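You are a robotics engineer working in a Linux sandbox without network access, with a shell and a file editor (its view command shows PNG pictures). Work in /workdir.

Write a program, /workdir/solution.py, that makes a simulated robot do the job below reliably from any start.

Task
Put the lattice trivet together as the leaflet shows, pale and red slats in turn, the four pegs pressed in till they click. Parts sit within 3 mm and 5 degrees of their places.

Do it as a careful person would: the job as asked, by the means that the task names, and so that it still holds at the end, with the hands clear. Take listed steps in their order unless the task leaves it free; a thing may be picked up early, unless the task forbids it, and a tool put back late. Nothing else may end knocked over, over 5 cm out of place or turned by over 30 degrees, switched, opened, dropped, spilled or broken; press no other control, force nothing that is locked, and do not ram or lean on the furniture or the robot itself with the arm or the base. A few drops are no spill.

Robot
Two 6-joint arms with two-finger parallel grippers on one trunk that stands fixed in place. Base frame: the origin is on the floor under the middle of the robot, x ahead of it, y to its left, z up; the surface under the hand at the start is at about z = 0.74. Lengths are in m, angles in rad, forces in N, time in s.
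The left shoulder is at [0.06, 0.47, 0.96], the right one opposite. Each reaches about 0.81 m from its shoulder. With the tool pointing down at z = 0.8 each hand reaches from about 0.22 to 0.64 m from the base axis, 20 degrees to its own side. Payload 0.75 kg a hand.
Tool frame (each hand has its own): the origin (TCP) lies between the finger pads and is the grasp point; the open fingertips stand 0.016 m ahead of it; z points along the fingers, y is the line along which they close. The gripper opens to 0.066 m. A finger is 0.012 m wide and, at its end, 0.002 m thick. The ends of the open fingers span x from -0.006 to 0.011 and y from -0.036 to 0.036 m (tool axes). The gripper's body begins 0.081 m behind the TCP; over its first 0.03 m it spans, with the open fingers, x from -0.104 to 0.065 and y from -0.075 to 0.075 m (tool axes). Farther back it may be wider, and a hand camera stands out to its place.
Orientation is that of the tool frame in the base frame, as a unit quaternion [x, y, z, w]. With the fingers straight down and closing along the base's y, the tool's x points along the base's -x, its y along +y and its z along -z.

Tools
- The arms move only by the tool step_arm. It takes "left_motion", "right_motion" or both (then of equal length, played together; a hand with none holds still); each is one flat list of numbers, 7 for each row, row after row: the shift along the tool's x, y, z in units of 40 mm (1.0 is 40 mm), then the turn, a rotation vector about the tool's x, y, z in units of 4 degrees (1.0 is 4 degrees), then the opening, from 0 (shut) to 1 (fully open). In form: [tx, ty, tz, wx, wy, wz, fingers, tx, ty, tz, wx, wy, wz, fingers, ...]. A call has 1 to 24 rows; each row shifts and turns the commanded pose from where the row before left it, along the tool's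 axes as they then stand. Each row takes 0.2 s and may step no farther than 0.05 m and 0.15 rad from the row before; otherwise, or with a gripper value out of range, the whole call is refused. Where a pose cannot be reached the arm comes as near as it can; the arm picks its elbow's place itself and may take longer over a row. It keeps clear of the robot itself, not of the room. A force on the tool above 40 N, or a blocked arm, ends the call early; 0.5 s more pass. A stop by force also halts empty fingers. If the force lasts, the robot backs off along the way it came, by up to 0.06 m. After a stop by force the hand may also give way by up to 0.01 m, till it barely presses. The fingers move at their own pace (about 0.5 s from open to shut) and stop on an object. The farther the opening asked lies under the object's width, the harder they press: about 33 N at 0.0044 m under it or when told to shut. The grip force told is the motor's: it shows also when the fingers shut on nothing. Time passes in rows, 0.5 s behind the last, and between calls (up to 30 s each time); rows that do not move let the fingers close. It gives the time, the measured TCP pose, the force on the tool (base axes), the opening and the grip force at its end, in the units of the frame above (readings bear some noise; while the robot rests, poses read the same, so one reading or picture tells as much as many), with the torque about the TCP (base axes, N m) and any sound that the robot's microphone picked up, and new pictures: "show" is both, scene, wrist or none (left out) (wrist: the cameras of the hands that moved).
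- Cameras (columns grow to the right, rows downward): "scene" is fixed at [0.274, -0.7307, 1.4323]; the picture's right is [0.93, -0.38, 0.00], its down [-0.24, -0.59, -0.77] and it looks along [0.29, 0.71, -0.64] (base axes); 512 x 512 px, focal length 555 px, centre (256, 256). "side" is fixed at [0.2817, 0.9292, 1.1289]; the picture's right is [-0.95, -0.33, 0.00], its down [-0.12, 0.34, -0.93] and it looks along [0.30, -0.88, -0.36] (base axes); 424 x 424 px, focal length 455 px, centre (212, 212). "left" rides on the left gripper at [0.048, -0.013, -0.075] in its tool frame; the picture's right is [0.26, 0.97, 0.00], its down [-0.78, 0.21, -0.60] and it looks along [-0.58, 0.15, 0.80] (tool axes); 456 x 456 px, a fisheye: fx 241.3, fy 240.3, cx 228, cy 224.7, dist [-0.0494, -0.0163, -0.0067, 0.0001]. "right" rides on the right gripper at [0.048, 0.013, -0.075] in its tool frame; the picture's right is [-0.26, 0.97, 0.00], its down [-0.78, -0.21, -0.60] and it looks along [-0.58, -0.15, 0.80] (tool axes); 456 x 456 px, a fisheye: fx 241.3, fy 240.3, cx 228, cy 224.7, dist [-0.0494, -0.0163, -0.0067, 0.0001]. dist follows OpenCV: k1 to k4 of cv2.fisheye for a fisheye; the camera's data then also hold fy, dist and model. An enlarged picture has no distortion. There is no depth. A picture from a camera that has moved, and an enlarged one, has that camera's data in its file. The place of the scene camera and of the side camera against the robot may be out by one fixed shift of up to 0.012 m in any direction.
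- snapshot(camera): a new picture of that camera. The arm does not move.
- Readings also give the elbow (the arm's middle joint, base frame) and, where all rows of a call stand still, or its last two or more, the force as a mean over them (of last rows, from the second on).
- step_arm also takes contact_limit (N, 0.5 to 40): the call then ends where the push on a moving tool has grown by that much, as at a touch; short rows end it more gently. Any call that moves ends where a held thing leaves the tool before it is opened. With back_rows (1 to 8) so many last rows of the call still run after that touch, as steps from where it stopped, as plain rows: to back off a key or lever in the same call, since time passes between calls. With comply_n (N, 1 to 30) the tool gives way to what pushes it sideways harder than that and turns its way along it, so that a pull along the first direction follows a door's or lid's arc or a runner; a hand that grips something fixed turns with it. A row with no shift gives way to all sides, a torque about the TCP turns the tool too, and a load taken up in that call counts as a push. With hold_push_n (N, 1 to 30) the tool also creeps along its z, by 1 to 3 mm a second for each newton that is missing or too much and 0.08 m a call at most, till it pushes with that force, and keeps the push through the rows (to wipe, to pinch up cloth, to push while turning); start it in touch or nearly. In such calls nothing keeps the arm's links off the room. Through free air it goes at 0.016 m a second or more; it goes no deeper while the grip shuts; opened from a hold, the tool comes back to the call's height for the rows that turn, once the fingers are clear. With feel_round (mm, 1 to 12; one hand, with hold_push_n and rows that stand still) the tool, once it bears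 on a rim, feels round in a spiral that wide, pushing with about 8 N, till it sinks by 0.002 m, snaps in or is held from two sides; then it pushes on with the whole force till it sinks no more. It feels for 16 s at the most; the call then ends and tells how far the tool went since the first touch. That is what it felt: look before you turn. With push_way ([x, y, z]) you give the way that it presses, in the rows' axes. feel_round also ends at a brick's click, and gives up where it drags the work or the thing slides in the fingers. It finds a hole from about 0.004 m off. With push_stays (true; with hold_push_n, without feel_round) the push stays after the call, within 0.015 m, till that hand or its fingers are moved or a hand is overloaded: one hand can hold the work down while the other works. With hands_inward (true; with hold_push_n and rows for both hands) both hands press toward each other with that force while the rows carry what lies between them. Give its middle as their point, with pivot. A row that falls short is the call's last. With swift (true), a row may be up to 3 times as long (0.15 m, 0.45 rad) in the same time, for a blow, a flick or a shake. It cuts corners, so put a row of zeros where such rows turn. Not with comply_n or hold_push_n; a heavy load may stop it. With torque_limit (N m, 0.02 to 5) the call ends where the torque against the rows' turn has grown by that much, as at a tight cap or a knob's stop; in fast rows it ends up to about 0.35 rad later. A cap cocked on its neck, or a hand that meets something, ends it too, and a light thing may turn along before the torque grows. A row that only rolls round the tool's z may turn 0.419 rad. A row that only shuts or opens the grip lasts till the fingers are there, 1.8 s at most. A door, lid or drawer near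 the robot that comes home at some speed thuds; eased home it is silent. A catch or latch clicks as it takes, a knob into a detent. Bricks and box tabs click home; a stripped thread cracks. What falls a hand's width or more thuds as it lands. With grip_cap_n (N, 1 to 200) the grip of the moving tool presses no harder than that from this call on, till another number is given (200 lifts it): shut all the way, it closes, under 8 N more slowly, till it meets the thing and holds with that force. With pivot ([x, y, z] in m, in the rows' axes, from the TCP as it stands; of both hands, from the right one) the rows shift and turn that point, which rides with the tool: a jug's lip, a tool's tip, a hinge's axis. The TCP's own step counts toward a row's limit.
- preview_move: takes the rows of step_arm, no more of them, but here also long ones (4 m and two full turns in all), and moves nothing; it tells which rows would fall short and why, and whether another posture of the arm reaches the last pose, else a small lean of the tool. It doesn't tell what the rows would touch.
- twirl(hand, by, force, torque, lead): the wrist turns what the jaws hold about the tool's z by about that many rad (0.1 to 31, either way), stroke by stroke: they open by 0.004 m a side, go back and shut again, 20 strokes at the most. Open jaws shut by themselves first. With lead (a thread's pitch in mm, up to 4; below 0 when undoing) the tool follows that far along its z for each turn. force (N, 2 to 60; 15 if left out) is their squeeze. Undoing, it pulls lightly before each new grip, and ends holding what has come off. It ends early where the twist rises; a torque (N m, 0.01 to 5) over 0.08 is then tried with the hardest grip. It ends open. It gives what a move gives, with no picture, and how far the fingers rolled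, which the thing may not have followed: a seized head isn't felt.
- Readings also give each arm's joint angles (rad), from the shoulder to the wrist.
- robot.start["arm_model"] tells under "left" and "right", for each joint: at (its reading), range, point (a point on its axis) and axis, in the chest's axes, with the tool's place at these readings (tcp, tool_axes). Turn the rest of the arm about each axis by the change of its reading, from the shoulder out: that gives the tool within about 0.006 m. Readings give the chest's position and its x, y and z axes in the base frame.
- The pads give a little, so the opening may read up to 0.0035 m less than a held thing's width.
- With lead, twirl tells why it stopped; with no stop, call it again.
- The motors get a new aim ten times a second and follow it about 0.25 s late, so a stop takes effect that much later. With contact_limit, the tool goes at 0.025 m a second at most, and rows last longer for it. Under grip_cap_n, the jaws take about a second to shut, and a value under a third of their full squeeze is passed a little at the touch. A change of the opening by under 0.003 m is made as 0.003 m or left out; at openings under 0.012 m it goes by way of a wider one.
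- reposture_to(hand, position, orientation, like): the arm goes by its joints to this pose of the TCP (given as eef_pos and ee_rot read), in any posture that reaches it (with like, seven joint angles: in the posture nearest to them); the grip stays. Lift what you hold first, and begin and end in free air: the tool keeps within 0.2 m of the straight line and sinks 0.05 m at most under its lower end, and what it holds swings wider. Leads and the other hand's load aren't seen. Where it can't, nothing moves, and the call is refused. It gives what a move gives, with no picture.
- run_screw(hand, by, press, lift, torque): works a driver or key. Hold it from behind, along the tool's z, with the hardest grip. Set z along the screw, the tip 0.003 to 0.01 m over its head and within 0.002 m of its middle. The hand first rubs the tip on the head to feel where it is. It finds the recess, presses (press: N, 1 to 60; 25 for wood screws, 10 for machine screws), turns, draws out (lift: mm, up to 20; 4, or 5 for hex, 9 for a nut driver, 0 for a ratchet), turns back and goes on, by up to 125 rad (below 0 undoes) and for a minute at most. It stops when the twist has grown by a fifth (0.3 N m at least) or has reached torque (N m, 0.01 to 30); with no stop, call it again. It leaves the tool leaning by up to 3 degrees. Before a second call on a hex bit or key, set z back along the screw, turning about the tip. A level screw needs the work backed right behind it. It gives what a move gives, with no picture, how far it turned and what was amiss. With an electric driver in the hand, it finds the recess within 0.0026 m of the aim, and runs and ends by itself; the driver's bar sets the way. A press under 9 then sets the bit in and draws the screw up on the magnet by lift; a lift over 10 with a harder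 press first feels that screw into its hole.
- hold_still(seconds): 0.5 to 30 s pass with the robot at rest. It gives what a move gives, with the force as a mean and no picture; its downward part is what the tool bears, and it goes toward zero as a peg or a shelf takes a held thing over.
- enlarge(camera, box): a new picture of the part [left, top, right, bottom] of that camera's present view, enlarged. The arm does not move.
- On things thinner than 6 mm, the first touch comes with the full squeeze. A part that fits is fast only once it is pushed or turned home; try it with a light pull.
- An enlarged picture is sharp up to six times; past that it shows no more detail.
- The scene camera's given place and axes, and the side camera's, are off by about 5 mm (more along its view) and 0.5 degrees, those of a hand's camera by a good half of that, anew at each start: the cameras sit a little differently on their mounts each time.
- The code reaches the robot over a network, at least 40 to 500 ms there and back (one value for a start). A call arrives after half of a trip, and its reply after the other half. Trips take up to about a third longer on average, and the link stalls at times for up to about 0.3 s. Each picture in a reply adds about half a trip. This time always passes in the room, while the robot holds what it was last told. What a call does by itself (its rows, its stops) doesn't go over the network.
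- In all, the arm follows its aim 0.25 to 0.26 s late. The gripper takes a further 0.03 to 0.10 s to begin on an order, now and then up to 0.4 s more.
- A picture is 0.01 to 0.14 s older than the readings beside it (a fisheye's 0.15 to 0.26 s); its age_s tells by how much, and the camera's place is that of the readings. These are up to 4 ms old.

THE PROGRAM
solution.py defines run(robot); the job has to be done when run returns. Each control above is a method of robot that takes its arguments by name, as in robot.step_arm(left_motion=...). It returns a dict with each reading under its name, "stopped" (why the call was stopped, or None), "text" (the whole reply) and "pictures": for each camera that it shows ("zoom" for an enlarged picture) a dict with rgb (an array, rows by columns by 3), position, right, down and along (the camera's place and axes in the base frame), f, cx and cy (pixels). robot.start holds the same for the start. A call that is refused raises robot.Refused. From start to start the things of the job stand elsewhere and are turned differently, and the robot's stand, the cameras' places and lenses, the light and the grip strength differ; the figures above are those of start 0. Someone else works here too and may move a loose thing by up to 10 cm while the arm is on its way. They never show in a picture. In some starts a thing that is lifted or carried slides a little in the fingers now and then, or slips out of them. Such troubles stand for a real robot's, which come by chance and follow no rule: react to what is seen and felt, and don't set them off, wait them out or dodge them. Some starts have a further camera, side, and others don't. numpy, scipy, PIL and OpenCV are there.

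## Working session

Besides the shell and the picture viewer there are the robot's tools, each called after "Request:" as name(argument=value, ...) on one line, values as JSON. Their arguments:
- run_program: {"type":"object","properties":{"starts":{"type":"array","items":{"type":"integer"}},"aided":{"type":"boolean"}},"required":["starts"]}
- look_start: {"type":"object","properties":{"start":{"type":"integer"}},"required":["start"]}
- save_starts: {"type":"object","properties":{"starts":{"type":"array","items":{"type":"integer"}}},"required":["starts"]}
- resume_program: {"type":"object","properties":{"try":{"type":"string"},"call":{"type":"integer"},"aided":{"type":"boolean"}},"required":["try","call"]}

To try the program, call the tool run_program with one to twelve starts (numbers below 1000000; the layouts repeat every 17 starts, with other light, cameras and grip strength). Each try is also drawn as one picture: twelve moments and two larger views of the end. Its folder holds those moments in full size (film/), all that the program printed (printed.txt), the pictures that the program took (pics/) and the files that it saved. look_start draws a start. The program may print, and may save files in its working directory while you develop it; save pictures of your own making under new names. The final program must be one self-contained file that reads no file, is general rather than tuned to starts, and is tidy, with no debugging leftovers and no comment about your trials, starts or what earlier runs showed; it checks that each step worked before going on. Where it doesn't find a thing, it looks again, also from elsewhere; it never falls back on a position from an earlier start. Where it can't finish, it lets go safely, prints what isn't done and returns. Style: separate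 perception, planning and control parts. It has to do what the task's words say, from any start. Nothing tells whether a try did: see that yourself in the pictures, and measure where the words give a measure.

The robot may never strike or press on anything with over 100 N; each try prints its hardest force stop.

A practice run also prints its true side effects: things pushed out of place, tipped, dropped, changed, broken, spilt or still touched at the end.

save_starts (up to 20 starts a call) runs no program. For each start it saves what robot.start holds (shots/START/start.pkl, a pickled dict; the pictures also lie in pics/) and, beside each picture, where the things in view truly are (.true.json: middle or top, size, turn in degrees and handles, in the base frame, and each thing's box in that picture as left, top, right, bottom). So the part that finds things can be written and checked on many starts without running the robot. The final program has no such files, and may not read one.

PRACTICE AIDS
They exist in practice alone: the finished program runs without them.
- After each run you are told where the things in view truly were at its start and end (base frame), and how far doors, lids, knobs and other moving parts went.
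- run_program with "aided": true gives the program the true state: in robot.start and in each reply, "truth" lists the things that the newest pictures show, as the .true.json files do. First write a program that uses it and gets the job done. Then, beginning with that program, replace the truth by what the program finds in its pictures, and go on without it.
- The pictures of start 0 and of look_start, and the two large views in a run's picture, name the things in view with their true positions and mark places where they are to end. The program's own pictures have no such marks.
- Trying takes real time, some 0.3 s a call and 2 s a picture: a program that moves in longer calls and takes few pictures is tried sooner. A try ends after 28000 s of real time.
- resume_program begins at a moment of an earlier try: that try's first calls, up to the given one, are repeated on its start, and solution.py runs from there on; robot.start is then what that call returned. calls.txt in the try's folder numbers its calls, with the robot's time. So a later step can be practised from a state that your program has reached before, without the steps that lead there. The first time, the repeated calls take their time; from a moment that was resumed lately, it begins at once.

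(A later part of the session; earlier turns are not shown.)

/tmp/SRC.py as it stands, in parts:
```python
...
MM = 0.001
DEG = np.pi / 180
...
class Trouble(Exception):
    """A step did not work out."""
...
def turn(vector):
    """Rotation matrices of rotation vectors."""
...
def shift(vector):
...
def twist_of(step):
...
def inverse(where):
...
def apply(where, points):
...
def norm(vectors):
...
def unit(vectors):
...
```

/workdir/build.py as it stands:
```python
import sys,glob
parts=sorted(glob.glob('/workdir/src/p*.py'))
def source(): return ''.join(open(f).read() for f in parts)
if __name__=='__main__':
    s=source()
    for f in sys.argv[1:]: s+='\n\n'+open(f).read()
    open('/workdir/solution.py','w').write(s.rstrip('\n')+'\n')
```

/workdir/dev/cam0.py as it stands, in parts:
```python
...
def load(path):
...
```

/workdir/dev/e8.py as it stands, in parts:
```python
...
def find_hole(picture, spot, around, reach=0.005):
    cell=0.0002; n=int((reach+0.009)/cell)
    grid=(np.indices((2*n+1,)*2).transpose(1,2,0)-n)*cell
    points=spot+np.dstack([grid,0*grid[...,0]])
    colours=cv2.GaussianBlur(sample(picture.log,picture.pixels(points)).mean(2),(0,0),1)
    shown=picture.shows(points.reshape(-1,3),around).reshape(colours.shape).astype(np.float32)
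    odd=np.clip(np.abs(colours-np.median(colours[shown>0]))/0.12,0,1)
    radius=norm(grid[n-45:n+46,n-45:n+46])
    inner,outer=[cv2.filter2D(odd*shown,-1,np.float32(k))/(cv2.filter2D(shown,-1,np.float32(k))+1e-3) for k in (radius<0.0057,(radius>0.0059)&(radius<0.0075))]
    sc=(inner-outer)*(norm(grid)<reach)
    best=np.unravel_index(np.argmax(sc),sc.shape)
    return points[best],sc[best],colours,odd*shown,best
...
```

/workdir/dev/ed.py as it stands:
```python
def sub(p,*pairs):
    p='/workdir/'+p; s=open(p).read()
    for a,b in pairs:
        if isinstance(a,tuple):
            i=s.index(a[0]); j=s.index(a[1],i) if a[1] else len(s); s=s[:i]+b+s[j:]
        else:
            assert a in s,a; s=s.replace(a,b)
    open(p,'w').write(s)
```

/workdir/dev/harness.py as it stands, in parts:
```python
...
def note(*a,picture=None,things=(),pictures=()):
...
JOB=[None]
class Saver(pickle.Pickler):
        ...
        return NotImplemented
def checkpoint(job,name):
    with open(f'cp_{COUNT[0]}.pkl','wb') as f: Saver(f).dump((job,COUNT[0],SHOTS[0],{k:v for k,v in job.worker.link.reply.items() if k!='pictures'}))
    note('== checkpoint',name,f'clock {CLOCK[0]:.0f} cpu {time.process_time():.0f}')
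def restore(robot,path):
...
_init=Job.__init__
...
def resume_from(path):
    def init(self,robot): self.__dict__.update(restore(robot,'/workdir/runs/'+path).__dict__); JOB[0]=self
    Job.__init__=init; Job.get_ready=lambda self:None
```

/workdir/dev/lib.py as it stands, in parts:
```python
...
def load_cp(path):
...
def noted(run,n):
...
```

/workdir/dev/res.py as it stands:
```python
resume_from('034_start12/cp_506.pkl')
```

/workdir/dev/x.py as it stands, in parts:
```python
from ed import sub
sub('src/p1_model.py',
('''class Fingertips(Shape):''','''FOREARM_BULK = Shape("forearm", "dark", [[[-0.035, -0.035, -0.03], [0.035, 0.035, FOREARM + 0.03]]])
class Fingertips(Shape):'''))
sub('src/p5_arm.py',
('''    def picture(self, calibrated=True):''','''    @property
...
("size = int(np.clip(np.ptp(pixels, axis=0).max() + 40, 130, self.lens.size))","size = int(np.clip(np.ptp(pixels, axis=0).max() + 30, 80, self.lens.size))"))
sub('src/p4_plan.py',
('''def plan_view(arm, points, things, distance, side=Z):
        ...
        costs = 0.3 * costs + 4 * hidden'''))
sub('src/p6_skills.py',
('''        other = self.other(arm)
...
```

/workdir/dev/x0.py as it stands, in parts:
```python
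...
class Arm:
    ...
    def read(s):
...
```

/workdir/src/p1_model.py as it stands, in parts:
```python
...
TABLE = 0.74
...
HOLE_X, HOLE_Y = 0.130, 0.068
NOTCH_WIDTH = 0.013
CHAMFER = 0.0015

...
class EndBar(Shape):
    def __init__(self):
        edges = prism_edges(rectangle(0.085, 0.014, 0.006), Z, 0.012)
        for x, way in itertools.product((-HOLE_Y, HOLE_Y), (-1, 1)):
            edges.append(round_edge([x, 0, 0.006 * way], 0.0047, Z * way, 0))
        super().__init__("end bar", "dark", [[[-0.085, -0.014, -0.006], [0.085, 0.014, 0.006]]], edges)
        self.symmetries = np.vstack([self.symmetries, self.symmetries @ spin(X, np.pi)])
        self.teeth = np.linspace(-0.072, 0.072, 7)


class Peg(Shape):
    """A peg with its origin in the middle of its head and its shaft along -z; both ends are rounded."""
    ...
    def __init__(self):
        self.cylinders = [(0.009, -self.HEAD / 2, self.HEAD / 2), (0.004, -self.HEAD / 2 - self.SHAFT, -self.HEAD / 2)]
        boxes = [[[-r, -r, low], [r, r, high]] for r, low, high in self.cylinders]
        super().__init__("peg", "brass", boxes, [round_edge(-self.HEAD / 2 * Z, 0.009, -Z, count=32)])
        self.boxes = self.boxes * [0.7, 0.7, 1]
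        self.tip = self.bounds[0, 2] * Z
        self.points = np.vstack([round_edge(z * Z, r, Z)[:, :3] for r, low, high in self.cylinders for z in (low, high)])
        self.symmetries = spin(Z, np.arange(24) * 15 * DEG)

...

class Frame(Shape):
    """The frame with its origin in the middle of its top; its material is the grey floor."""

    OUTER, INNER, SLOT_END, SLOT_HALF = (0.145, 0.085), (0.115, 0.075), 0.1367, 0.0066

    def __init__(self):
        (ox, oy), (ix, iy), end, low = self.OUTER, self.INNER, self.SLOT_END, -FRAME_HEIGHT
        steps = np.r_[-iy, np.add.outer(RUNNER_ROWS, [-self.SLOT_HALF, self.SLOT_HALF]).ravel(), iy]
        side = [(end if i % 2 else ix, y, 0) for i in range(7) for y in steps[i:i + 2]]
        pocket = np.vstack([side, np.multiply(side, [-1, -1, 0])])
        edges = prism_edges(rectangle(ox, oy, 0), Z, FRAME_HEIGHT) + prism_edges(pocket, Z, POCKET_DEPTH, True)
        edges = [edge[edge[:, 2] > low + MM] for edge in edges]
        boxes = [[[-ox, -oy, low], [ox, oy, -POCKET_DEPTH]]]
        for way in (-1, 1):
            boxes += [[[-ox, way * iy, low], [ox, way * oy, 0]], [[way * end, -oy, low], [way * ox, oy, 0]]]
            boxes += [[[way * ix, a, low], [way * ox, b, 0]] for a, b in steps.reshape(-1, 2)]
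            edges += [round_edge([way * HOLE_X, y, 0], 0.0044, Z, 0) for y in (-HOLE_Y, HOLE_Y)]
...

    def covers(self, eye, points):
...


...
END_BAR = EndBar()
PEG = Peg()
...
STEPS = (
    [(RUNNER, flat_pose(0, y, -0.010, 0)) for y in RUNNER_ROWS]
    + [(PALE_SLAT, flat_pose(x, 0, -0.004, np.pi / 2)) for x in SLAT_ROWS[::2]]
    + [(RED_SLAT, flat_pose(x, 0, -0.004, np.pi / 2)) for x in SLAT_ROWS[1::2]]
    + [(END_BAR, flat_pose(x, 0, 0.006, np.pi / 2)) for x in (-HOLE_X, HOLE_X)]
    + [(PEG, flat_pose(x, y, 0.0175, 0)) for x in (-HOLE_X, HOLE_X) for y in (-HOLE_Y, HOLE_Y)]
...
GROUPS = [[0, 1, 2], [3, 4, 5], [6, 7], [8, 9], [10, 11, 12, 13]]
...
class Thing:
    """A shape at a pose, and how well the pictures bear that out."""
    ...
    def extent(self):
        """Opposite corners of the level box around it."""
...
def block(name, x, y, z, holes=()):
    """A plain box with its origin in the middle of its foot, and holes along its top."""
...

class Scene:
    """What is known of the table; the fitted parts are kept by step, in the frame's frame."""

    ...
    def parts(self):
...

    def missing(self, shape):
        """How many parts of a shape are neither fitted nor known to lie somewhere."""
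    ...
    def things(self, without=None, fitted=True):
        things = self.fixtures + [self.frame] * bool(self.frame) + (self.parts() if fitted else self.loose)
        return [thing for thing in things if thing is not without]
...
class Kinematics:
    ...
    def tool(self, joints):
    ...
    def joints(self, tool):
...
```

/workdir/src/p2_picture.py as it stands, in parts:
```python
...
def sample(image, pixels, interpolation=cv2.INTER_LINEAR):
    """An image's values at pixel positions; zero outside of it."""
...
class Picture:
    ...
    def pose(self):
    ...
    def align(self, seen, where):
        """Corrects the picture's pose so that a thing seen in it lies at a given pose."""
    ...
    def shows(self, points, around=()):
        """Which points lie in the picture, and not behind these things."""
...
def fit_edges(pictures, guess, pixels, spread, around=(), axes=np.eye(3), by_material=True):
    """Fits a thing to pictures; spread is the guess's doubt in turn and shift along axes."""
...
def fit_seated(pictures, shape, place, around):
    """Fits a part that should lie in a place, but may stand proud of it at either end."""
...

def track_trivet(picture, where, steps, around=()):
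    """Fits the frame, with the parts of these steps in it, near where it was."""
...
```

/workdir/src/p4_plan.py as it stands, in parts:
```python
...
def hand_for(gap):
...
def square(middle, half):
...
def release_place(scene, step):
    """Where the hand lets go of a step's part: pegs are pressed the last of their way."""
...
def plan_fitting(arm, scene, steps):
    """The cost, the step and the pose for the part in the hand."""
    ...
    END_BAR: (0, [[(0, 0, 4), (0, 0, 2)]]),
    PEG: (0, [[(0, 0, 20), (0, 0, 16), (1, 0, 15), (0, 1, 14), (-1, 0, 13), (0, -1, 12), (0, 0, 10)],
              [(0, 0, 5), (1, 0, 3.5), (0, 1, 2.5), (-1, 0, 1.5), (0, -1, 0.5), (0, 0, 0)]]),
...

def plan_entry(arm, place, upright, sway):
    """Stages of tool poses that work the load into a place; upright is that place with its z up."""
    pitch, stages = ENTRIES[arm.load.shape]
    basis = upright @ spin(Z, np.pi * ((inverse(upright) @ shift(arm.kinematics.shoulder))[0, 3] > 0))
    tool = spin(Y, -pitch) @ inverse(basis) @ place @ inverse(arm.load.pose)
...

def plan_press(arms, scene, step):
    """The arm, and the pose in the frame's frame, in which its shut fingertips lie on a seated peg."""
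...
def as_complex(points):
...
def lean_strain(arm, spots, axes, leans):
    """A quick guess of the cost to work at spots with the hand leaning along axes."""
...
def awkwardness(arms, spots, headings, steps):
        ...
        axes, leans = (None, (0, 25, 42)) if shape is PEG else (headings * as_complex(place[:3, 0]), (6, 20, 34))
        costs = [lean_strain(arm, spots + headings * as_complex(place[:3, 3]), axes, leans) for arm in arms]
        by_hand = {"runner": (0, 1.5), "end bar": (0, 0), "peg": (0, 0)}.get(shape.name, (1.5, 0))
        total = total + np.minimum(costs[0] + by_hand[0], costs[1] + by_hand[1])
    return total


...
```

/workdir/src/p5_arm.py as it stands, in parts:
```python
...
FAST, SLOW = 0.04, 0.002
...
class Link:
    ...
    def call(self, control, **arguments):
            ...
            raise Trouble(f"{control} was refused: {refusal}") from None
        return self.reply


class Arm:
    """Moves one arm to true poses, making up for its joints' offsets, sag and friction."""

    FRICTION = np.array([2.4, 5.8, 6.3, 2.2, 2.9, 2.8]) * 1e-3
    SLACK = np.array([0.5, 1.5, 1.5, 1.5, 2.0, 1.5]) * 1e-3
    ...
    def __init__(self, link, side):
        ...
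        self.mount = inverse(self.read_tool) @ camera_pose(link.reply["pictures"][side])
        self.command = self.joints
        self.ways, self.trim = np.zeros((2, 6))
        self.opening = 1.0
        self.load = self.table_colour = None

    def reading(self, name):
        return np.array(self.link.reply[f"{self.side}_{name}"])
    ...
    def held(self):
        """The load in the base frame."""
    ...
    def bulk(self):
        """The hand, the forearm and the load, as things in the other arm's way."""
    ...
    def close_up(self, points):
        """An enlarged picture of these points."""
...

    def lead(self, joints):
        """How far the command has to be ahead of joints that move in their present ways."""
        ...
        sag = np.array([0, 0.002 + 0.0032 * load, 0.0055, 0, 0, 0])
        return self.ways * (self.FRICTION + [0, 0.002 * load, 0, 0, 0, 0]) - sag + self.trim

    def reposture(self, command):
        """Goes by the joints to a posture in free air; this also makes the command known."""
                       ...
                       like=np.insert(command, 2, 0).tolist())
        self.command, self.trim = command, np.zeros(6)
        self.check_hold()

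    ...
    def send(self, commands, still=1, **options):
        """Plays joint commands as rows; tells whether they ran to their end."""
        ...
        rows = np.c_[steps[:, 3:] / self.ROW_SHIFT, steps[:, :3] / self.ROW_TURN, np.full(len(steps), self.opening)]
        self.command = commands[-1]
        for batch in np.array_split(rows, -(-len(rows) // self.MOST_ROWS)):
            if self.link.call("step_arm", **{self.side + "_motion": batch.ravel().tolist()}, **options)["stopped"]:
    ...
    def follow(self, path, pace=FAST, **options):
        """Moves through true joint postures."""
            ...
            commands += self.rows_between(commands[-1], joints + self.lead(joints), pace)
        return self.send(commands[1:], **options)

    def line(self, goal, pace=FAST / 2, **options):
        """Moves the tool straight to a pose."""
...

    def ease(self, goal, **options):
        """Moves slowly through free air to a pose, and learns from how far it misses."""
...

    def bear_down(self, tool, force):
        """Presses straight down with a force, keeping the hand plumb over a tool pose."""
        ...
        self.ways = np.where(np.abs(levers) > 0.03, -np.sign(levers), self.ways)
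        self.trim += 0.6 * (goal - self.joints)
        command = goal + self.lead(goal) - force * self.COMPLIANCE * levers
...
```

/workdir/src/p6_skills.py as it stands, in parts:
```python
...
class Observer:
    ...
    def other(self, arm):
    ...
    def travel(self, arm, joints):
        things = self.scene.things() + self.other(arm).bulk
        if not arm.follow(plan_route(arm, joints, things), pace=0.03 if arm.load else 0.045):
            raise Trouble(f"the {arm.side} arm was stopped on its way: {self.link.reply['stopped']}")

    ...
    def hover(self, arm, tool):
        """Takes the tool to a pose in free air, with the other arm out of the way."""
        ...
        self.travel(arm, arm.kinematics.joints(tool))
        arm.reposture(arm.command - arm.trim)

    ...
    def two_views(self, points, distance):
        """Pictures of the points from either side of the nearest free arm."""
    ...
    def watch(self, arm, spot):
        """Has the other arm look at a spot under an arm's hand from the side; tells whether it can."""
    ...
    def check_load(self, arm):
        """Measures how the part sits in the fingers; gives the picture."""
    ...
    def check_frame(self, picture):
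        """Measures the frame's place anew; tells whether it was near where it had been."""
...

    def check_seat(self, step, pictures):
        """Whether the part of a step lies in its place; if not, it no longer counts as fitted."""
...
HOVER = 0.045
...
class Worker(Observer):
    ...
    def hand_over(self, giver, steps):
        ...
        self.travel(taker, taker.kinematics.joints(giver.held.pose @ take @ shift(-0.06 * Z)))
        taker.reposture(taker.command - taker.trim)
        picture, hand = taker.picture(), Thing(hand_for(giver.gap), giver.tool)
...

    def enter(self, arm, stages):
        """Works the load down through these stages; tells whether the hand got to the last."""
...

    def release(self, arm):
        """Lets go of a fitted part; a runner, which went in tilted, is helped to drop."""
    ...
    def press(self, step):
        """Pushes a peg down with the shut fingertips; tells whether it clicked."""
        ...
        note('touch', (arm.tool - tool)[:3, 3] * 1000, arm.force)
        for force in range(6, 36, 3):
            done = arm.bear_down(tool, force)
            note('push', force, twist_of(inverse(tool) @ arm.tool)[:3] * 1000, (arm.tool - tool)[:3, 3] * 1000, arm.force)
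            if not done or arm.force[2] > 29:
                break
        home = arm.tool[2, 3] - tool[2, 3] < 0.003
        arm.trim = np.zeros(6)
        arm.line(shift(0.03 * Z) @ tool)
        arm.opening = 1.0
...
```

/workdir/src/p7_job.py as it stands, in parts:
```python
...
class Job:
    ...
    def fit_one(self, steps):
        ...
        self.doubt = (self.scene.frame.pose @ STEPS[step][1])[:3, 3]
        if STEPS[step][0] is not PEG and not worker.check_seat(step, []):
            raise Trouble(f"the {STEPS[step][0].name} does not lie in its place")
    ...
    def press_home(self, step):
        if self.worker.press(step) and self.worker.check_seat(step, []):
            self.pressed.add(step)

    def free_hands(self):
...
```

View /workdir/pics/m.png

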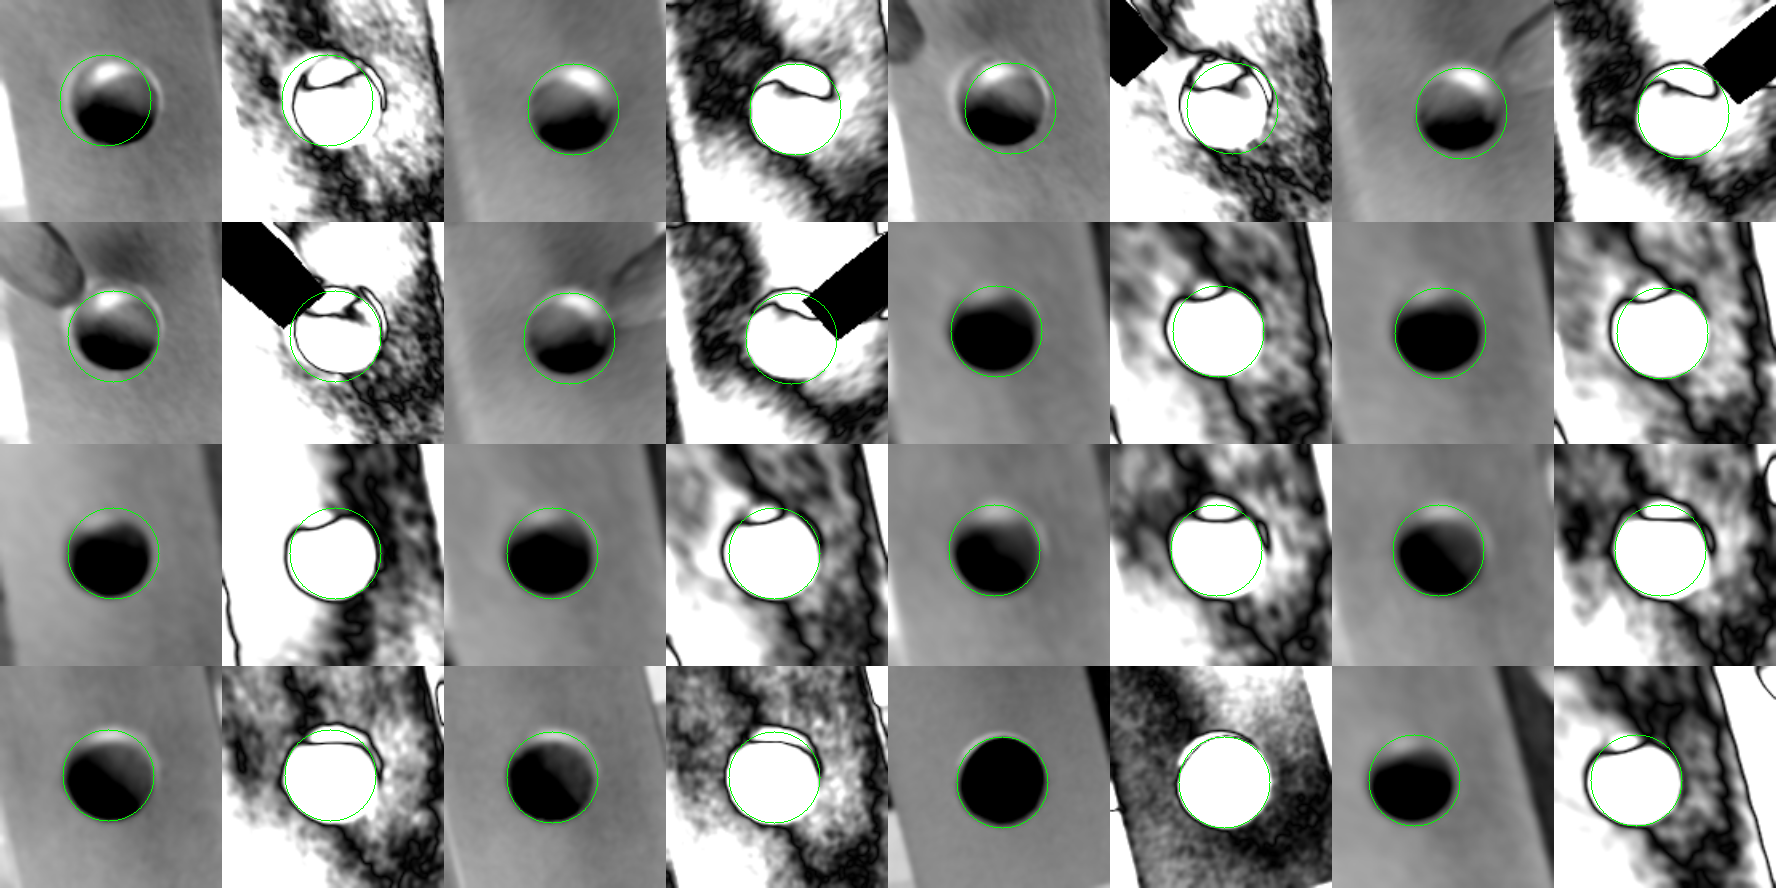

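```bash
cd /workdir/dev; python3 - <<'E'
s=open('e8.py').read()
s=s.replace("odd=np.clip(np.abs(colours-np.median(colours[shown>0]))/0.12,0,1)","g=np.hypot(*np.gradient(colours))/cell*MM; odd=g**2/(g**2+0.09**2)")
s=s.replace("(radius<0.0057,(radius>0.0059)&(radius<0.0075))","((radius>0.0045)&(radius<0.006),(radius>0.006)&(radius<0.0075))")
open('e8.py','w').write(s)
E
python3 e8.py
```

```text
[-1.   0.8  0. ] 0.48 0.02
[-0.2  2.2  0. ] 0.64 0.02
[-1.   0.6  0. ] 0.43 0.02
[-0.2  2.   0. ] 0.6 0.01
[-0.6  1.   0. ] 0.49 0.01
[0.  1.8 0. ] 0.59 0.01
[ 0.  -0.6  0. ] 0.61 0.01
[ 0.  -0.8  0. ] 0.61 0.01
[ 0.2 -0.4  0. ] 0.67 0.01
[ 0.  -0.8  0. ] 0.61 0.01
[ 0.  -0.4  0. ] 0.54 0.01
[ 0.2 -0.4  0. ] 0.52 0.01
[ 0.2 -0.2  0. ] 0.52 0.01
[ 0.4 -0.6  0. ] 0.57 0.01
[0.6 0.2 0. ] 0.72 0.01
[ 0.8 -4.   0. ] 0.64 0.01
```

View /workdir/pics/m.png

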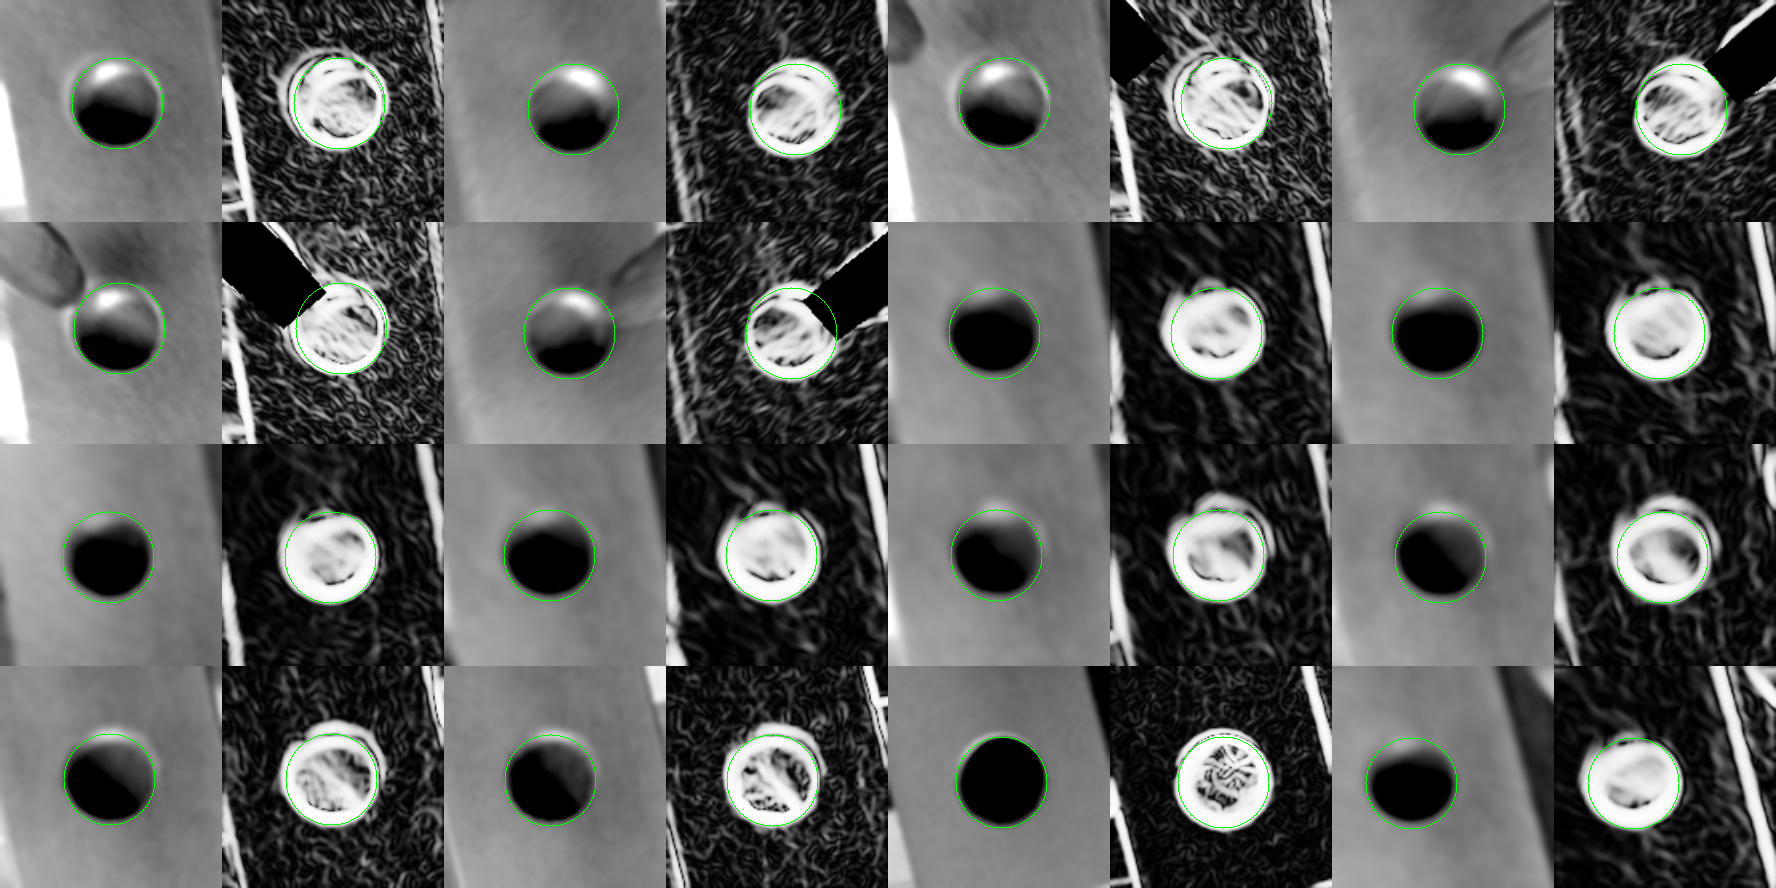

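```bash
cd /workdir; grep -h "heard" runs/035_start12/notes.txt | cut -c1-160 | sed 's/#[0-9]* *//' | sort | uniq -c | head; head -c 700 runs/035_start12/texts.txt; echo; grep -n "heard" -B8 -A8 runs/035_start12/notes.txt | grep -E "push|touch|heard" | cut -c1-150 | head -20
```

```text
      1 reply ['heard: snap']
['stopped', 'text', 'clock', 'left_eef_pos', 'left_ee_rot', 'left_wrist_force', 'left_torque', 'left_finger_gap', 'left_gripper_force', 'left_joint angles', 'left_elbow', 'right_eef_pos', 'right_ee_rot', 'right_wrist_force', 'right_torque', 'right_finger_gap', 'right_gripper_force', 'right_joint angles', 'right_elbow', 'chest position', 'chest axes', 'arm_model', "left joints allow a turn about the tool's z of", 'taken', "right joints allow a turn about the tool's z of", 'left_mean force', 'right_mean force', 'right hand out of reach, approached as far as the arm can', 'stopped in row 5 (right hand)', 'stopped in row 6 (right hand)', 'stopped in row 8 (right hand)', 'pictures', 'stopped in r
433-#1109     reply ['stopped in row 8 (left hand): touch']
434-#1109  touch [ 0.9 -2.4 11.7] [-0.6  0.7  0.5]
435-#1110  push 6 [ 6.4 -1.3  3.9] [-0.2  1.8 10.8] [ 1.4 -1.5  9.4]
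436-#1111  push 9 [ 6.4 -1.3  3.9] [-0.2  1.9 10.7] [ 3.  -3.6 13.9]
437-#1112  push 12 [ 2.4 -3.1 -0.1] [-0.1  1.4 10.8] [ 4.1 -3.1 15.1]
438-#1113  push 15 [ 0.5  0.9 -0.2] [ 0.3  0.9 10. ] [-0.5  2.8 15.5]
439-#1114  push 18 [ 4.5 -3.1 -0.4] [0.2 1.6 4.8] [ 3.9 -4.1 14.3]
440:#1115     reply ['heard: snap']
441-#1115  push 21 [ 0.7  1.1 -0.6] [0.5 1.2 2.9] [ 2.7 -0.9 18.9]
442-#1116  push 24 [-1.3  1.2 -0.6] [ 0.4 -0.2  2.3] [-1.2  2.8 21.8]
443-#1117  push 27 [-1.3  1.2 -0.6] [ 0.4 -0.5  2.2] [ 1.6 -1.8 25.5]
444-#1118  push 30 [-1.2  3.1 -0.6] [ 0.4 -0.6  2.2] [ 2.   1.8 28.5]
445-#1119  push 33 [-1.2  3.1 -0.6] [ 0.3 -0.5  2.2] [ 2.2 -1.2 31.9]
```

```bash
cd /workdir/dev; python3 - <<'E'
from ed import sub
sub('src/p1_model.py',
("NOTCH_WIDTH = 0.013\n","HOLE_RIM = 0.0057\nNOTCH_WIDTH = 0.013\n"),
("0.006 * way], 0.0047, Z * way, 0))","0.006 * way], HOLE_RIM, Z * way, 0))"),
("""class Scene:
""","""TRUNK = Thing(block("robot's trunk", 0.06, 1.1, 0.093), shift([0.148, 0, TABLE]))


class Scene:
"""),
("""        things = self.fixtures + [self.frame]""","""        things = [TRUNK] + self.fixtures + [self.frame]"""),
("""    def missing(self, shape):""","""    def bar_hole(self, step):
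        \"\"\"The step of the end bar that a peg's step goes through, and the middle of that hole's upper rim.\"\"\"
        bar = GROUPS[3][int(STEPS[step][1][0, 3] > 0)]
        holes = apply(self.fitted[bar].pose, np.outer([-HOLE_Y, HOLE_Y], X))
        hole = min(holes, key=lambda hole: norm(hole - STEPS[step][1][:3, 3]))
        return bar, apply(self.frame.pose, np.array([[*hole[:2], END_BAR.size[2]]]))[0]

    def missing(self, shape):"""),
("""        self.tip = self.bounds[0, 2] * Z
""",""),
("""class Frame(Shape):""","""def tip_of(peg):
    \"\"\"Where the tip of a peg at this pose is.\"\"\"
    return peg[:3, 3] - (Peg.HEAD / 2 + Peg.SHAFT) * peg[:3, 2]


class Frame(Shape):"""))

sub('src/p2_picture.py',
("""def track_trivet(""","""def find_hole(picture, guess, around):
    \"\"\"Where an end bar's hole shows in the plane of the bar's top: a rim of steep shading in a plain face.\"\"\"
    cell, reach = 0.2 * MM, 0.008
    grid = (np.indices((161, 161)).transpose(1, 2, 0) - 80) * cell
    points, radius = guess + np.dstack([grid, np.zeros((161, 161))]), norm(grid[40:-40, 40:-40])
    shown = np.float32(picture.shows(points.reshape(-1, 3), around).reshape(161, 161))
    slope = np.hypot(*np.gradient(cv2.GaussianBlur(sample(picture.log, picture.pixels(points)).mean(2), (0, 0), 1)))
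    steep = slope ** 2 / (slope ** 2 + max(0.018, 2 * np.median(slope)) ** 2)
    rings = [np.float32(np.abs(radius - HOLE_RIM - offset) < 0.75 * MM) for offset in (-0.45 * MM, 1.05 * MM)]
    rim, face = [cv2.filter2D(steep * shown, -1, ring) / np.maximum(cv2.filter2D(shown, -1, ring), 0.6 * ring.sum())
                 for ring in rings]
    scores = (rim - face) * (norm(grid) < reach)
    note('hole', scores.max(), (points.reshape(-1, 3)[np.argmax(scores)] - guess) * 1000)
    return points.reshape(-1, 3)[np.argmax(scores)] if scores.max() > 0.22 else None


def find_peg_over_hole(close_ups, peg, hole, hand):
    \"\"\"The pose of a held peg against a hole, from enlarged pictures that show both; or None.\"\"\"
    views, weight, pull = [], 0.02 * np.eye(3), np.zeros(3)
    for picture in close_ups:
        sight = hole - picture.pose[:3, 3]
        pixels = picture.lens.focal[0] / norm(sight) * MM
        fits = [fit_edges([picture], peg, doubt * pixels, (0.03,) * 3 + (0.002,) * 3, [hand], by_material=doubt > 2)
                for doubt in (1.5, 4)]
        seen = max(fits, key=lambda fit: fit.match)
        found = find_hole(picture, hole, [seen, hand])
        note('over', picture.arm.side, [round(float(f.match), 2) for f in fits], seen.seen, (tip_of(seen.pose) - tip_of(peg.pose)) * 1000, picture=picture, things=[seen])
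        if found is not None and seen.match > 0.4:
            across = np.eye(3) - np.outer(unit(sight), unit(sight))
            picture.offset = shift(across @ (hole - found))
            weight, pull = weight + across, pull + across @ (tip_of(seen.pose) - tip_of(peg.pose) + hole - found)
            views.append(picture)
    if not views:
        return None
    guess = Thing(PEG, shift(np.linalg.solve(weight, pull)) @ peg.pose)
    return fit_edges(views, guess, 4, (0.03,) * 3 + (0.001,) * 3, [hand], by_material=False).pose


def track_trivet("""))

sub('src/p4_plan.py',
(("    PEG: (0, [[(0, 0, 20)","}\n\n\ndef plan_entry"),""),
("""def plan_press(""","""def plan_upright(tool, peg, tips):
    \"\"\"Tool poses that stand a peg, now at a pose in the tool at another, upright with its tip at these spots.\"\"\"
    tilt = np.cross(peg[:3, 2], Z)
    return shift(tips) @ pose(turn(tilt * (norm(tilt) > 1.5 * DEG))) @ shift(-tip_of(peg)) @ tool


def plan_press("""),
("""        total = total + np.minimum(costs[0] + by_hand[0], costs[1] + by_hand[1])
""","""        total = total + np.minimum(costs[0] + by_hand[0], costs[1] + by_hand[1])
        total = total + 15 * np.maximum(TRUNK.extent[1, 0] + 0.075 - places.real, 0) * (shape is PEG)
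"""),
("""        costs = [lean_strain(arm, spots + headings * as_complex(place[:3, 3]), axes, leans) for arm in arms]
""","""        places = spots + headings * as_complex(place[:3, 3])
        costs = [lean_strain(arm, places, axes, leans) for arm in arms]
"""))

sub('src/p5_arm.py',
("""        self.command = self.joints
        self.ways, self.trim = np.zeros((2, 6))
""","""        self.command = self.aim = self.joints
        self.ways = np.zeros(6)
        self.reset_trim()
"""),
("""    def lead(self, joints):""","""    def reset_trim(self):
        \"\"\"Forgets what was learnt about each joint's sag and friction, which change with the posture.\"\"\"
        self.trim, self.trim_doubt = np.zeros((6, 2)), np.tile(np.diag([0.002, 0.0015]) ** 2, (6, 1, 1))

    def lead(self, joints):"""),
("""        return self.ways * (self.FRICTION + [0, 0.002 * load, 0, 0, 0, 0]) - sag + self.trim
""","""        return self.ways * (self.FRICTION + [0, 0.002 * load, 0, 0, 0, 0] + self.trim[:, 1]) - sag + self.trim[:, 0]
"""),
("""        self.command, self.trim = command, np.zeros(6)
""","""        self.command = command
"""),
("""        self.ways, self.trim = np.zeros((2, 6))
        self.command = self.joints + self.lead(self.joints)
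""","""        self.ways = np.zeros(6)
        self.reset_trim()
        self.command = self.joints + self.lead(self.joints)
"""),
("""        return self.send(commands[1:], **options)
""","""        self.aim = joints
        return self.send(commands[1:], **options)
"""),
(("    def ease(self","    def bear_down"),"""    def ease(self, goal):
        \"\"\"Moves slowly through free air to a pose, and learns from how far each joint misses.\"\"\"
        if self.line(goal, SLOW):
            effects = np.c_[np.ones(6), self.ways]
            spreads = (self.trim_doubt @ effects[..., None])[..., 0]
            gains = spreads / ((spreads * effects).sum(1, keepdims=True) + 0.0004 ** 2)
            self.trim += gains * np.clip(self.aim - self.joints, -0.02, 0.02)[:, None]
            self.trim_doubt += 0.0005 ** 2 * np.eye(2) - gains[..., None] * spreads[:, None]
            note('   ease', (self.tool - goal)[:3, 3] * 1000, (self.joints - self.aim) * 1000, self.ways.astype(int))

    def settle(self, goal):
        \"\"\"Eases to a pose till the tool stands plumb with it.\"\"\"
        for _ in range(4):
            self.ease(goal)
            if norm((self.tool - goal)[:3, 3] * [1, 1, 0.5]) < 0.8 * MM:
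                break

"""),
("self.trim += 0.6 * (goal - self.joints)","self.trim[:, 0] += 0.6 * (goal - self.joints)"),
("""    def reading(self, name):""","""    def reading(self, name):"""),
("""        return self.reply


class Arm""","""        return self.reply

    def heard(self, sound):
        return any(line.startswith("heard") and sound in line for line in self.reply["text"].splitlines())


class Arm"""))

sub('src/p6_skills.py',
("""        things = self.scene.things() + self.other(arm).bulk
""","""        things = self.scene.things() + self.other(arm).bulk
        arm.reset_trim()
"""),
("arm.reposture(arm.command - arm.trim)","arm.reposture(arm.command)"),
("taker.reposture(taker.command - taker.trim)","taker.reposture(taker.command)"),
(("    def check_seat(self","\n\n# ====="),"""    def check_seats(self, steps):
        \"\"\"Whether the parts of these steps lie in their places; those that don't no longer count as fitted.\"\"\"
        scene = self.scene
        points = np.vstack([apply(scene.frame.pose @ STEPS[step][1], STEPS[step][0].points) for step in steps])
        pictures = self.two_views(points, 0.1 + 0.45 * norm(np.ptp(points, axis=0)))
        for picture in pictures:
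            seen = track_trivet(picture, scene.frame.pose, set(scene.fitted) - set(steps), scene.parts()[-1:] * 0)
            note('align', seen.match, seen.seen, twist_of(inverse(scene.frame.pose) @ seen.pose) * 1000)
            if seen.match > 0.42:
                picture.align(seen, scene.frame.pose)
        for step in steps:
            shape, place = STEPS[step][0], scene.frame.pose @ STEPS[step][1]
            del scene.fitted[step]
            seen = fit_seated(pictures, shape, place, scene.things())
            offsets = seen.points - apply(place, shape.points)
            for picture in pictures:
                note('seat', step, seen.match, seen.seen, twist_of(inverse(place) @ seen.pose) * 1000, picture=picture, things=[seen])
            if seen.match > 0.35 and norm(offsets).max() < 0.0045:
                scene.fitted[step] = Thing(shape, inverse(scene.frame.pose) @ seen.pose)
        return all(step in scene.fitted for step in steps)
""".replace(", scene.parts()[-1:] * 0","")),
(("    def enter(self","    def release("),"""    def enter_bar(self, arm, step, place, sway):
        \"\"\"Works the held bar down into a place; tells whether it got there.\"\"\"
        stages = plan_entry(arm, place, release_place(self.scene, step), sway)
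        if arm.load.shape is END_BAR:
            arm.line(shift(0.02 * Z) @ stages[0][0])
        arm.ease(shift(0.007 * Z) @ stages[0][0])
        arm.ease(stages[0][0])
        note('entry', twist_of(inverse(stages[0][0]) @ arm.tool) * 1000, arm.force)
        for stage in stages:
            options = {"contact_limit": 8} if stage is stages[-1] else {}
            arm.follow(arm.kinematics.joints(stage), SLOW, **options)
            note('stage', (arm.tool - stage[-1])[:3, 3] * 1000, arm.force)
            if arm.tool[2, 3] - stage[-1, 2, 3] > 0.0045:
                return False
        self.check_load(arm)
        misfit = (arm.held.points - apply(place, arm.load.shape.points))[:, 2]
        note('down', misfit.min() * 1000, misfit.max() * 1000)
        return misfit.max() < 0.007

    def aim_peg(self, arm, viewers, hole):
        \"\"\"Brings the held peg plumb over a hole by sight; gives the peg's pose against the hole, or None.\"\"\"
        peg = arm.held.pose
        arm.ease(plan_upright(arm.tool, peg, hole + 0.014 * Z))
        grasp = arm.load.pose
        for _ in range(4):
            arm.settle(plan_upright(arm.tool, arm.tool @ grasp, hole + 0.006 * Z))
            points = np.vstack([arm.held.points, square(hole, 0.012)])
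            peg = find_peg_over_hole([viewer.close_up(points) for viewer in viewers], arm.held, hole, arm.bulk[0])
            if peg is None:
                return None
            grasp = inverse(arm.tool) @ peg
            note('aim', (tip_of(peg) - hole) * 1000, peg[:2, 2] / DEG, (tip_of(peg) - tip_of(arm.held.pose)) * 1000)
            if norm((tip_of(peg) - hole)[:2]) < 0.002 and norm(peg[:2, 2]) < 3 * DEG:
                break
        return peg

    def enter_peg(self, arm, step):
        \"\"\"Lowers the held peg through the end bar into the frame's hole; tells whether it got there.\"\"\"
        hole, rest = self.scene.bar_hole(step)[1], tip_of(release_place(self.scene, step))
        viewers = [arm] + [self.other(arm)] * self.watch(arm, hole + 0.004 * Z)
        for _ in range(3):
            peg = self.aim_peg(arm, viewers, hole)
            if peg is None:
                break
            upright = plan_upright(arm.tool, peg, np.zeros(3))
            arm.settle(shift(hole + 0.003 * Z) @ upright)
            arm.line(shift(hole - 0.006 * Z) @ upright, SLOW)
            note('bar', ((arm.tool - upright)[:3, 3] - hole) * 1000, arm.force)
            for sway in (0, 0.0012, 0.0024) * int(arm.tool[2, 3] - upright[2, 3] < hole[2] - 0.003):
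                ways = turn(np.outer(np.arange(5) * np.pi / 2, Z)) @ X * sway if sway else [0.007 * Z]
                arm.follow(arm.kinematics.joints(shift(rest - 0.001 * Z + np.vstack([ways, 0 * Z])) @ upright), SLOW)
                note('frame', sway, ((arm.tool - upright)[:3, 3] - rest) * 1000, arm.force)
                if arm.tool[2, 3] - upright[2, 3] < rest[2] + 0.003:
                    return True
            arm.line(shift((hole[2] + 0.02 + upright[2, 3] - arm.tool[2, 3]) * Z) @ arm.tool, 2 * SLOW)
            self.check_load(arm)
        return False

    def fit(self, arm, steps):
        \"\"\"Sets the load into the place of one of these steps, and gives that step.\"\"\"
        scene, shape = self.scene, arm.load.shape
        for attempt in range(2 if shape is PEG else 5):
            cost, step, place = plan_fitting(arm, scene, steps)
            note('fit', shape.name, step, cost, arm.side, np.arccos(-(place @ inverse(arm.load.pose))[2, 2].clip(-1, 1)) / DEG)
            if not np.isfinite(cost):
                break
            place = inverse(scene.frame.pose) @ place
            aside = -0.04 * np.sign(place[0, 3]) * X * (shape is END_BAR)
            self.hover(arm, scene.frame.pose @ shift(HOVER * Z + aside) @ place @ inverse(arm.load.pose))
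            if not self.check_frame(self.check_load(arm)):
                continue
            place, sway = scene.frame.pose @ place, 1 + 0.4 * attempt
            if self.enter_peg(arm, step) if shape is PEG else self.enter_bar(arm, step, place, sway):
                self.release(arm)
                scene.fitted[step] = Thing(*STEPS[step])
                return step
            arm.line(shift(0.03 * Z) @ arm.tool)
        raise Trouble(f"the {shape.name} does not go into its place")

"""),
("""        for force in range(6, 36, 3):
            done = arm.bear_down(tool, force)
""","""        clicked = False
        for force in range(6, 39, 3):
            done = arm.bear_down(tool, force)
"""),
("""            if not done or arm.force[2] > 29:
                break
        home = arm.tool[2, 3] - tool[2, 3] < 0.003
        arm.trim = np.zeros(6)
""","""            if clicked or not done or arm.force[2] > 31:
                break
            clicked = self.link.heard("snap")
        home = clicked or self.link.heard("snap") or arm.tool[2, 3] - tool[2, 3] < 0.004
        arm.reset_trim()
"""))
sub('src/p7_job.py',
("not worker.check_seat(step, [])","not worker.check_seats([step])"),
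("""        if self.worker.press(step) and self.worker.check_seat(step, []):
            self.pressed.add(step)
""","""        if self.worker.press(step) and self.worker.check_seats([step, self.scene.bar_hole(step)[0]]):
            self.pressed.add(step)
"""))
sub('dev/harness.py',
("""    def init(self,robot): self.__dict__.update(restore(robot,'/workdir/runs/'+path).__dict__); JOB[0]=self
""","""    def init(self,robot):
        _init(self,robot) if 'left' in robot.start.get('pictures',{}) and 'right' in robot.start['pictures'] else None
        self.__dict__.update(restore(robot,'/workdir/runs/'+path).__dict__); JOB[0]=self
        for a in self.arms: a.reset_trim(); a.aim=a.joints
"""),
("""def checkpoint(job,name):
""","""LIMIT={'troubles':8,'clock':3600}; TROUBLES=[0]
class Abort(Exception): pass
_print=print
def print(*a,**k):
    if not k and str(a[0]).startswith('Trying again'):
        TROUBLES[0]+=1
        if TROUBLES[0]>LIMIT['troubles']: raise Abort('troubles')
    _print(*a,**k)
_run0=run
def run(robot):
    try: _run0(robot)
    except Abort as e: _print('ABORT',e)
    _print(f'clock {CLOCK[0]:.0f} calls {COUNT[0]} cpu {time.process_time():.0f}')
def checkpoint(job,name):
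    if CLOCK[0]>LIMIT['clock']: raise Abort('clock')
"""))
E
grep -n "\.tip\b" ../src/*.py; cat > e9.py <<'E'
from lib import *
run='036_start12'; job=load_cp(run+'/cp_574.pkl'); sc=job.scene
bar,hole=sc.bar_hole(10); print(hole)
for a,b in ((121,122),(123,124),(127,128)):
    (p,(peg,tr)),(q,_)=noted(run,a),noted(run,b)
    hand=Thing(hand_for(p.arm.gap),p.arm.tool)
    t=time.time(); w=find_peg_over_hole([p,q],peg,hole,hand); print('   =>',(tip_of(w)-hole)*1000,(tip_of(w)-tip_of(peg.pose))*1000,w[:2,2]/DEG,peg.pose[:2,2]/DEG,time.time()-t)
E
python3 e9.py
```

```text
[0.21 0.06 0.78]
hole 0.4883581 [-0.6  0.6  0. ]
over left [0.88, 0.8] 0.6217902996885406 [ 0.22  0.31 -0.01]
hole 0.6370966 [0. 2. 0.]
over right [0.79, 0.81] 0.361496837994818 [ 0.82 -0.56 -0.27]
   => [-0.89 -0.76 10.59] [-0.1  -1.19 -0.48] [-0.86 -2.16] [ 0.12 -0.25] 0.37465858459472656
hole 0.46079072 [-0.6  0.4  0. ]
over left [0.88, 0.83] 0.6217493194117856 [ 0.21  0.4  -0.01]
hole 0.60754895 [0.  1.8 0. ]
over right [0.73, 0.76] 0.3709217577052136 [-0.01  0.18 -0.61]
   => [ 2.02 -1.64  5.76] [-0.25 -1.09 -0.46] [-1.32 -1.7 ] [-0.39  0.17] 0.3268125057220459
hole 0.55464613 [-0.4  0.8  0. ]
over left [0.89, 0.77] 0.6075676386225017 [0.76 1.03 0.14]
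hole 0.595316 [0.2 1.6 0. ]
over right [0.73, 0.74] 0.3767576308702581 [ 0.26  0.59 -0.3 ]
   => [1.47 0.42 4.31] [ 0.08 -0.93  0.13] [-1.07 -1.43] [-0.51 -0.13] 0.3167107105255127
```

```bash
cd /workdir/dev; python3 - <<'E'
from ed import sub
sub('src/p2_picture.py',
(("""            across = np.eye(3) - np.outer(unit(sight)""","def track_trivet("),"""            across = np.eye(3) - np.outer(unit(sight), unit(sight))
            weight, pull = weight + across, pull + across @ (tip_of(seen.pose) - tip_of(peg.pose) + hole - found)
            views[picture] = tip_of(seen.pose)
    if not views:
        return None
    guess = Thing(PEG, shift(np.linalg.solve(weight, pull)) @ peg.pose)
    for picture, tip in views.items():
        picture.offset = shift(tip_of(guess.pose) - tip)
    return fit_edges(views, guess, 4, (0.03,) * 3 + (0.001,) * 3, [hand], by_material=False).pose


"""),("views, weight, pull = [], 0.02","views, weight, pull = {}, 0.02"))
E
python3 e9.py | grep '=>'; cd ..; python3 build.py dev/harness.py dev/res.py; python3 -c "import ast;ast.parse(open('solution.py').read())"
```

```text
   => [-0.89 -0.97 10.12] [-0.11 -1.4  -0.94] [-0.83 -1.38] [ 0.12 -0.25] 0.36118268966674805
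   => [ 1.93 -1.81  5.36] [-0.33 -1.26 -0.86] [-1.1 -0.9] [-0.39  0.17] 0.3342113494873047
   => [1.35 0.34 3.81] [-0.04 -1.02 -0.36] [-1.31 -1.46] [-0.51 -0.13] 0.3287193775177002
```

Request:
resume_program(try="034_start12", call=506)

```text
start 12: the program ran to its end; ended at 2856 s after 774 calls; force stops 0; side effects: none; picture: runs/038_start12/film.png
truly, at the start (base frame, m): trivet frame middle [0.458, -0.063, 0.752], turned -88.0 degrees; long dark runner middle [0.535, 0.151, 0.76], turned 0.0 degrees; long dark runner middle [0.535, 0.195, 0.76], turned 0.0 degrees; long dark runner middle [0.535, 0.239, 0.76], turned 0.0 degrees; pale slat middle [0.406, -0.364, 0.763], turned -87.0 degrees; red slat middle [0.544, -0.357, 0.763], turned -87.0 degrees; pale slat middle [0.452, -0.361, 0.763], turned -87.0 degrees; red slat middle [0.59, -0.354, 0.763], turned -87.0 degrees; pale slat middle [0.498, -0.359, 0.763], turned -87.0 degrees; end bar middle [0.55, 0.289, 0.756], turned -90.0 degrees; end bar middle [0.635, -0.265, 0.756], turned -173.0 degrees; brass peg middle [0.362, 0.348, 0.747], turned 158.0 degrees; brass peg middle [0.701, 0.307, 0.757], turned -113.0 degrees; brass peg middle [0.657, 0.386, 0.747], turned -93.0 degrees; brass peg middle [0.549, 0.395, 0.747], turned -30.0 degrees; runner board middle [0.55, 0.247, 0.759], turned -90.0 degrees
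truly, at the end (base frame, m): trivet frame middle [0.298, -0.057, 0.752], turned -79.0 degrees; long dark runner middle [0.342, -0.049, 0.755], turned -79.0 degrees; long dark runner middle [0.298, -0.057, 0.755], turned -79.0 degrees; long dark runner middle [0.254, -0.065, 0.755], turned -79.0 degrees; pale slat middle [0.282, 0.027, 0.761], turned -169.0 degrees; red slat middle [0.29, -0.014, 0.761], turned -169.0 degrees; pale slat middle [0.314, -0.141, 0.761], turned 11.0 degrees; red slat middle [0.306, -0.099, 0.761], turned 11.0 degrees; pale slat middle [0.298, -0.057, 0.761], turned -169.0 degrees; end bar middle [0.274, 0.071, 0.771], turned -80.0 degrees; end bar middle [0.321, -0.186, 0.771], turned -79.0 degrees; brass peg middle [0.341, 0.083, 0.769], turned 41.0 degrees; brass peg middle [0.255, -0.198, 0.77], turned 146.0 degrees; brass peg middle [0.388, -0.173, 0.769], turned 146.0 degrees; brass peg middle [0.207, 0.058, 0.77], turned 30.0 degrees; runner board middle [0.55, 0.247, 0.759], turned -90.0 degrees
Trying again: no peg can be gripped.
Trying again: no peg can be made out.
Trying again: no peg can be made out.
Trying again: no peg can be made out.
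Trying again: no peg can be made out.
Trying again: no peg can be made out.
Trying again: no peg can be made out.
Trying again: no peg can be made out.
ABORT troubles
clock 2855 calls 1280 cpu 113
```

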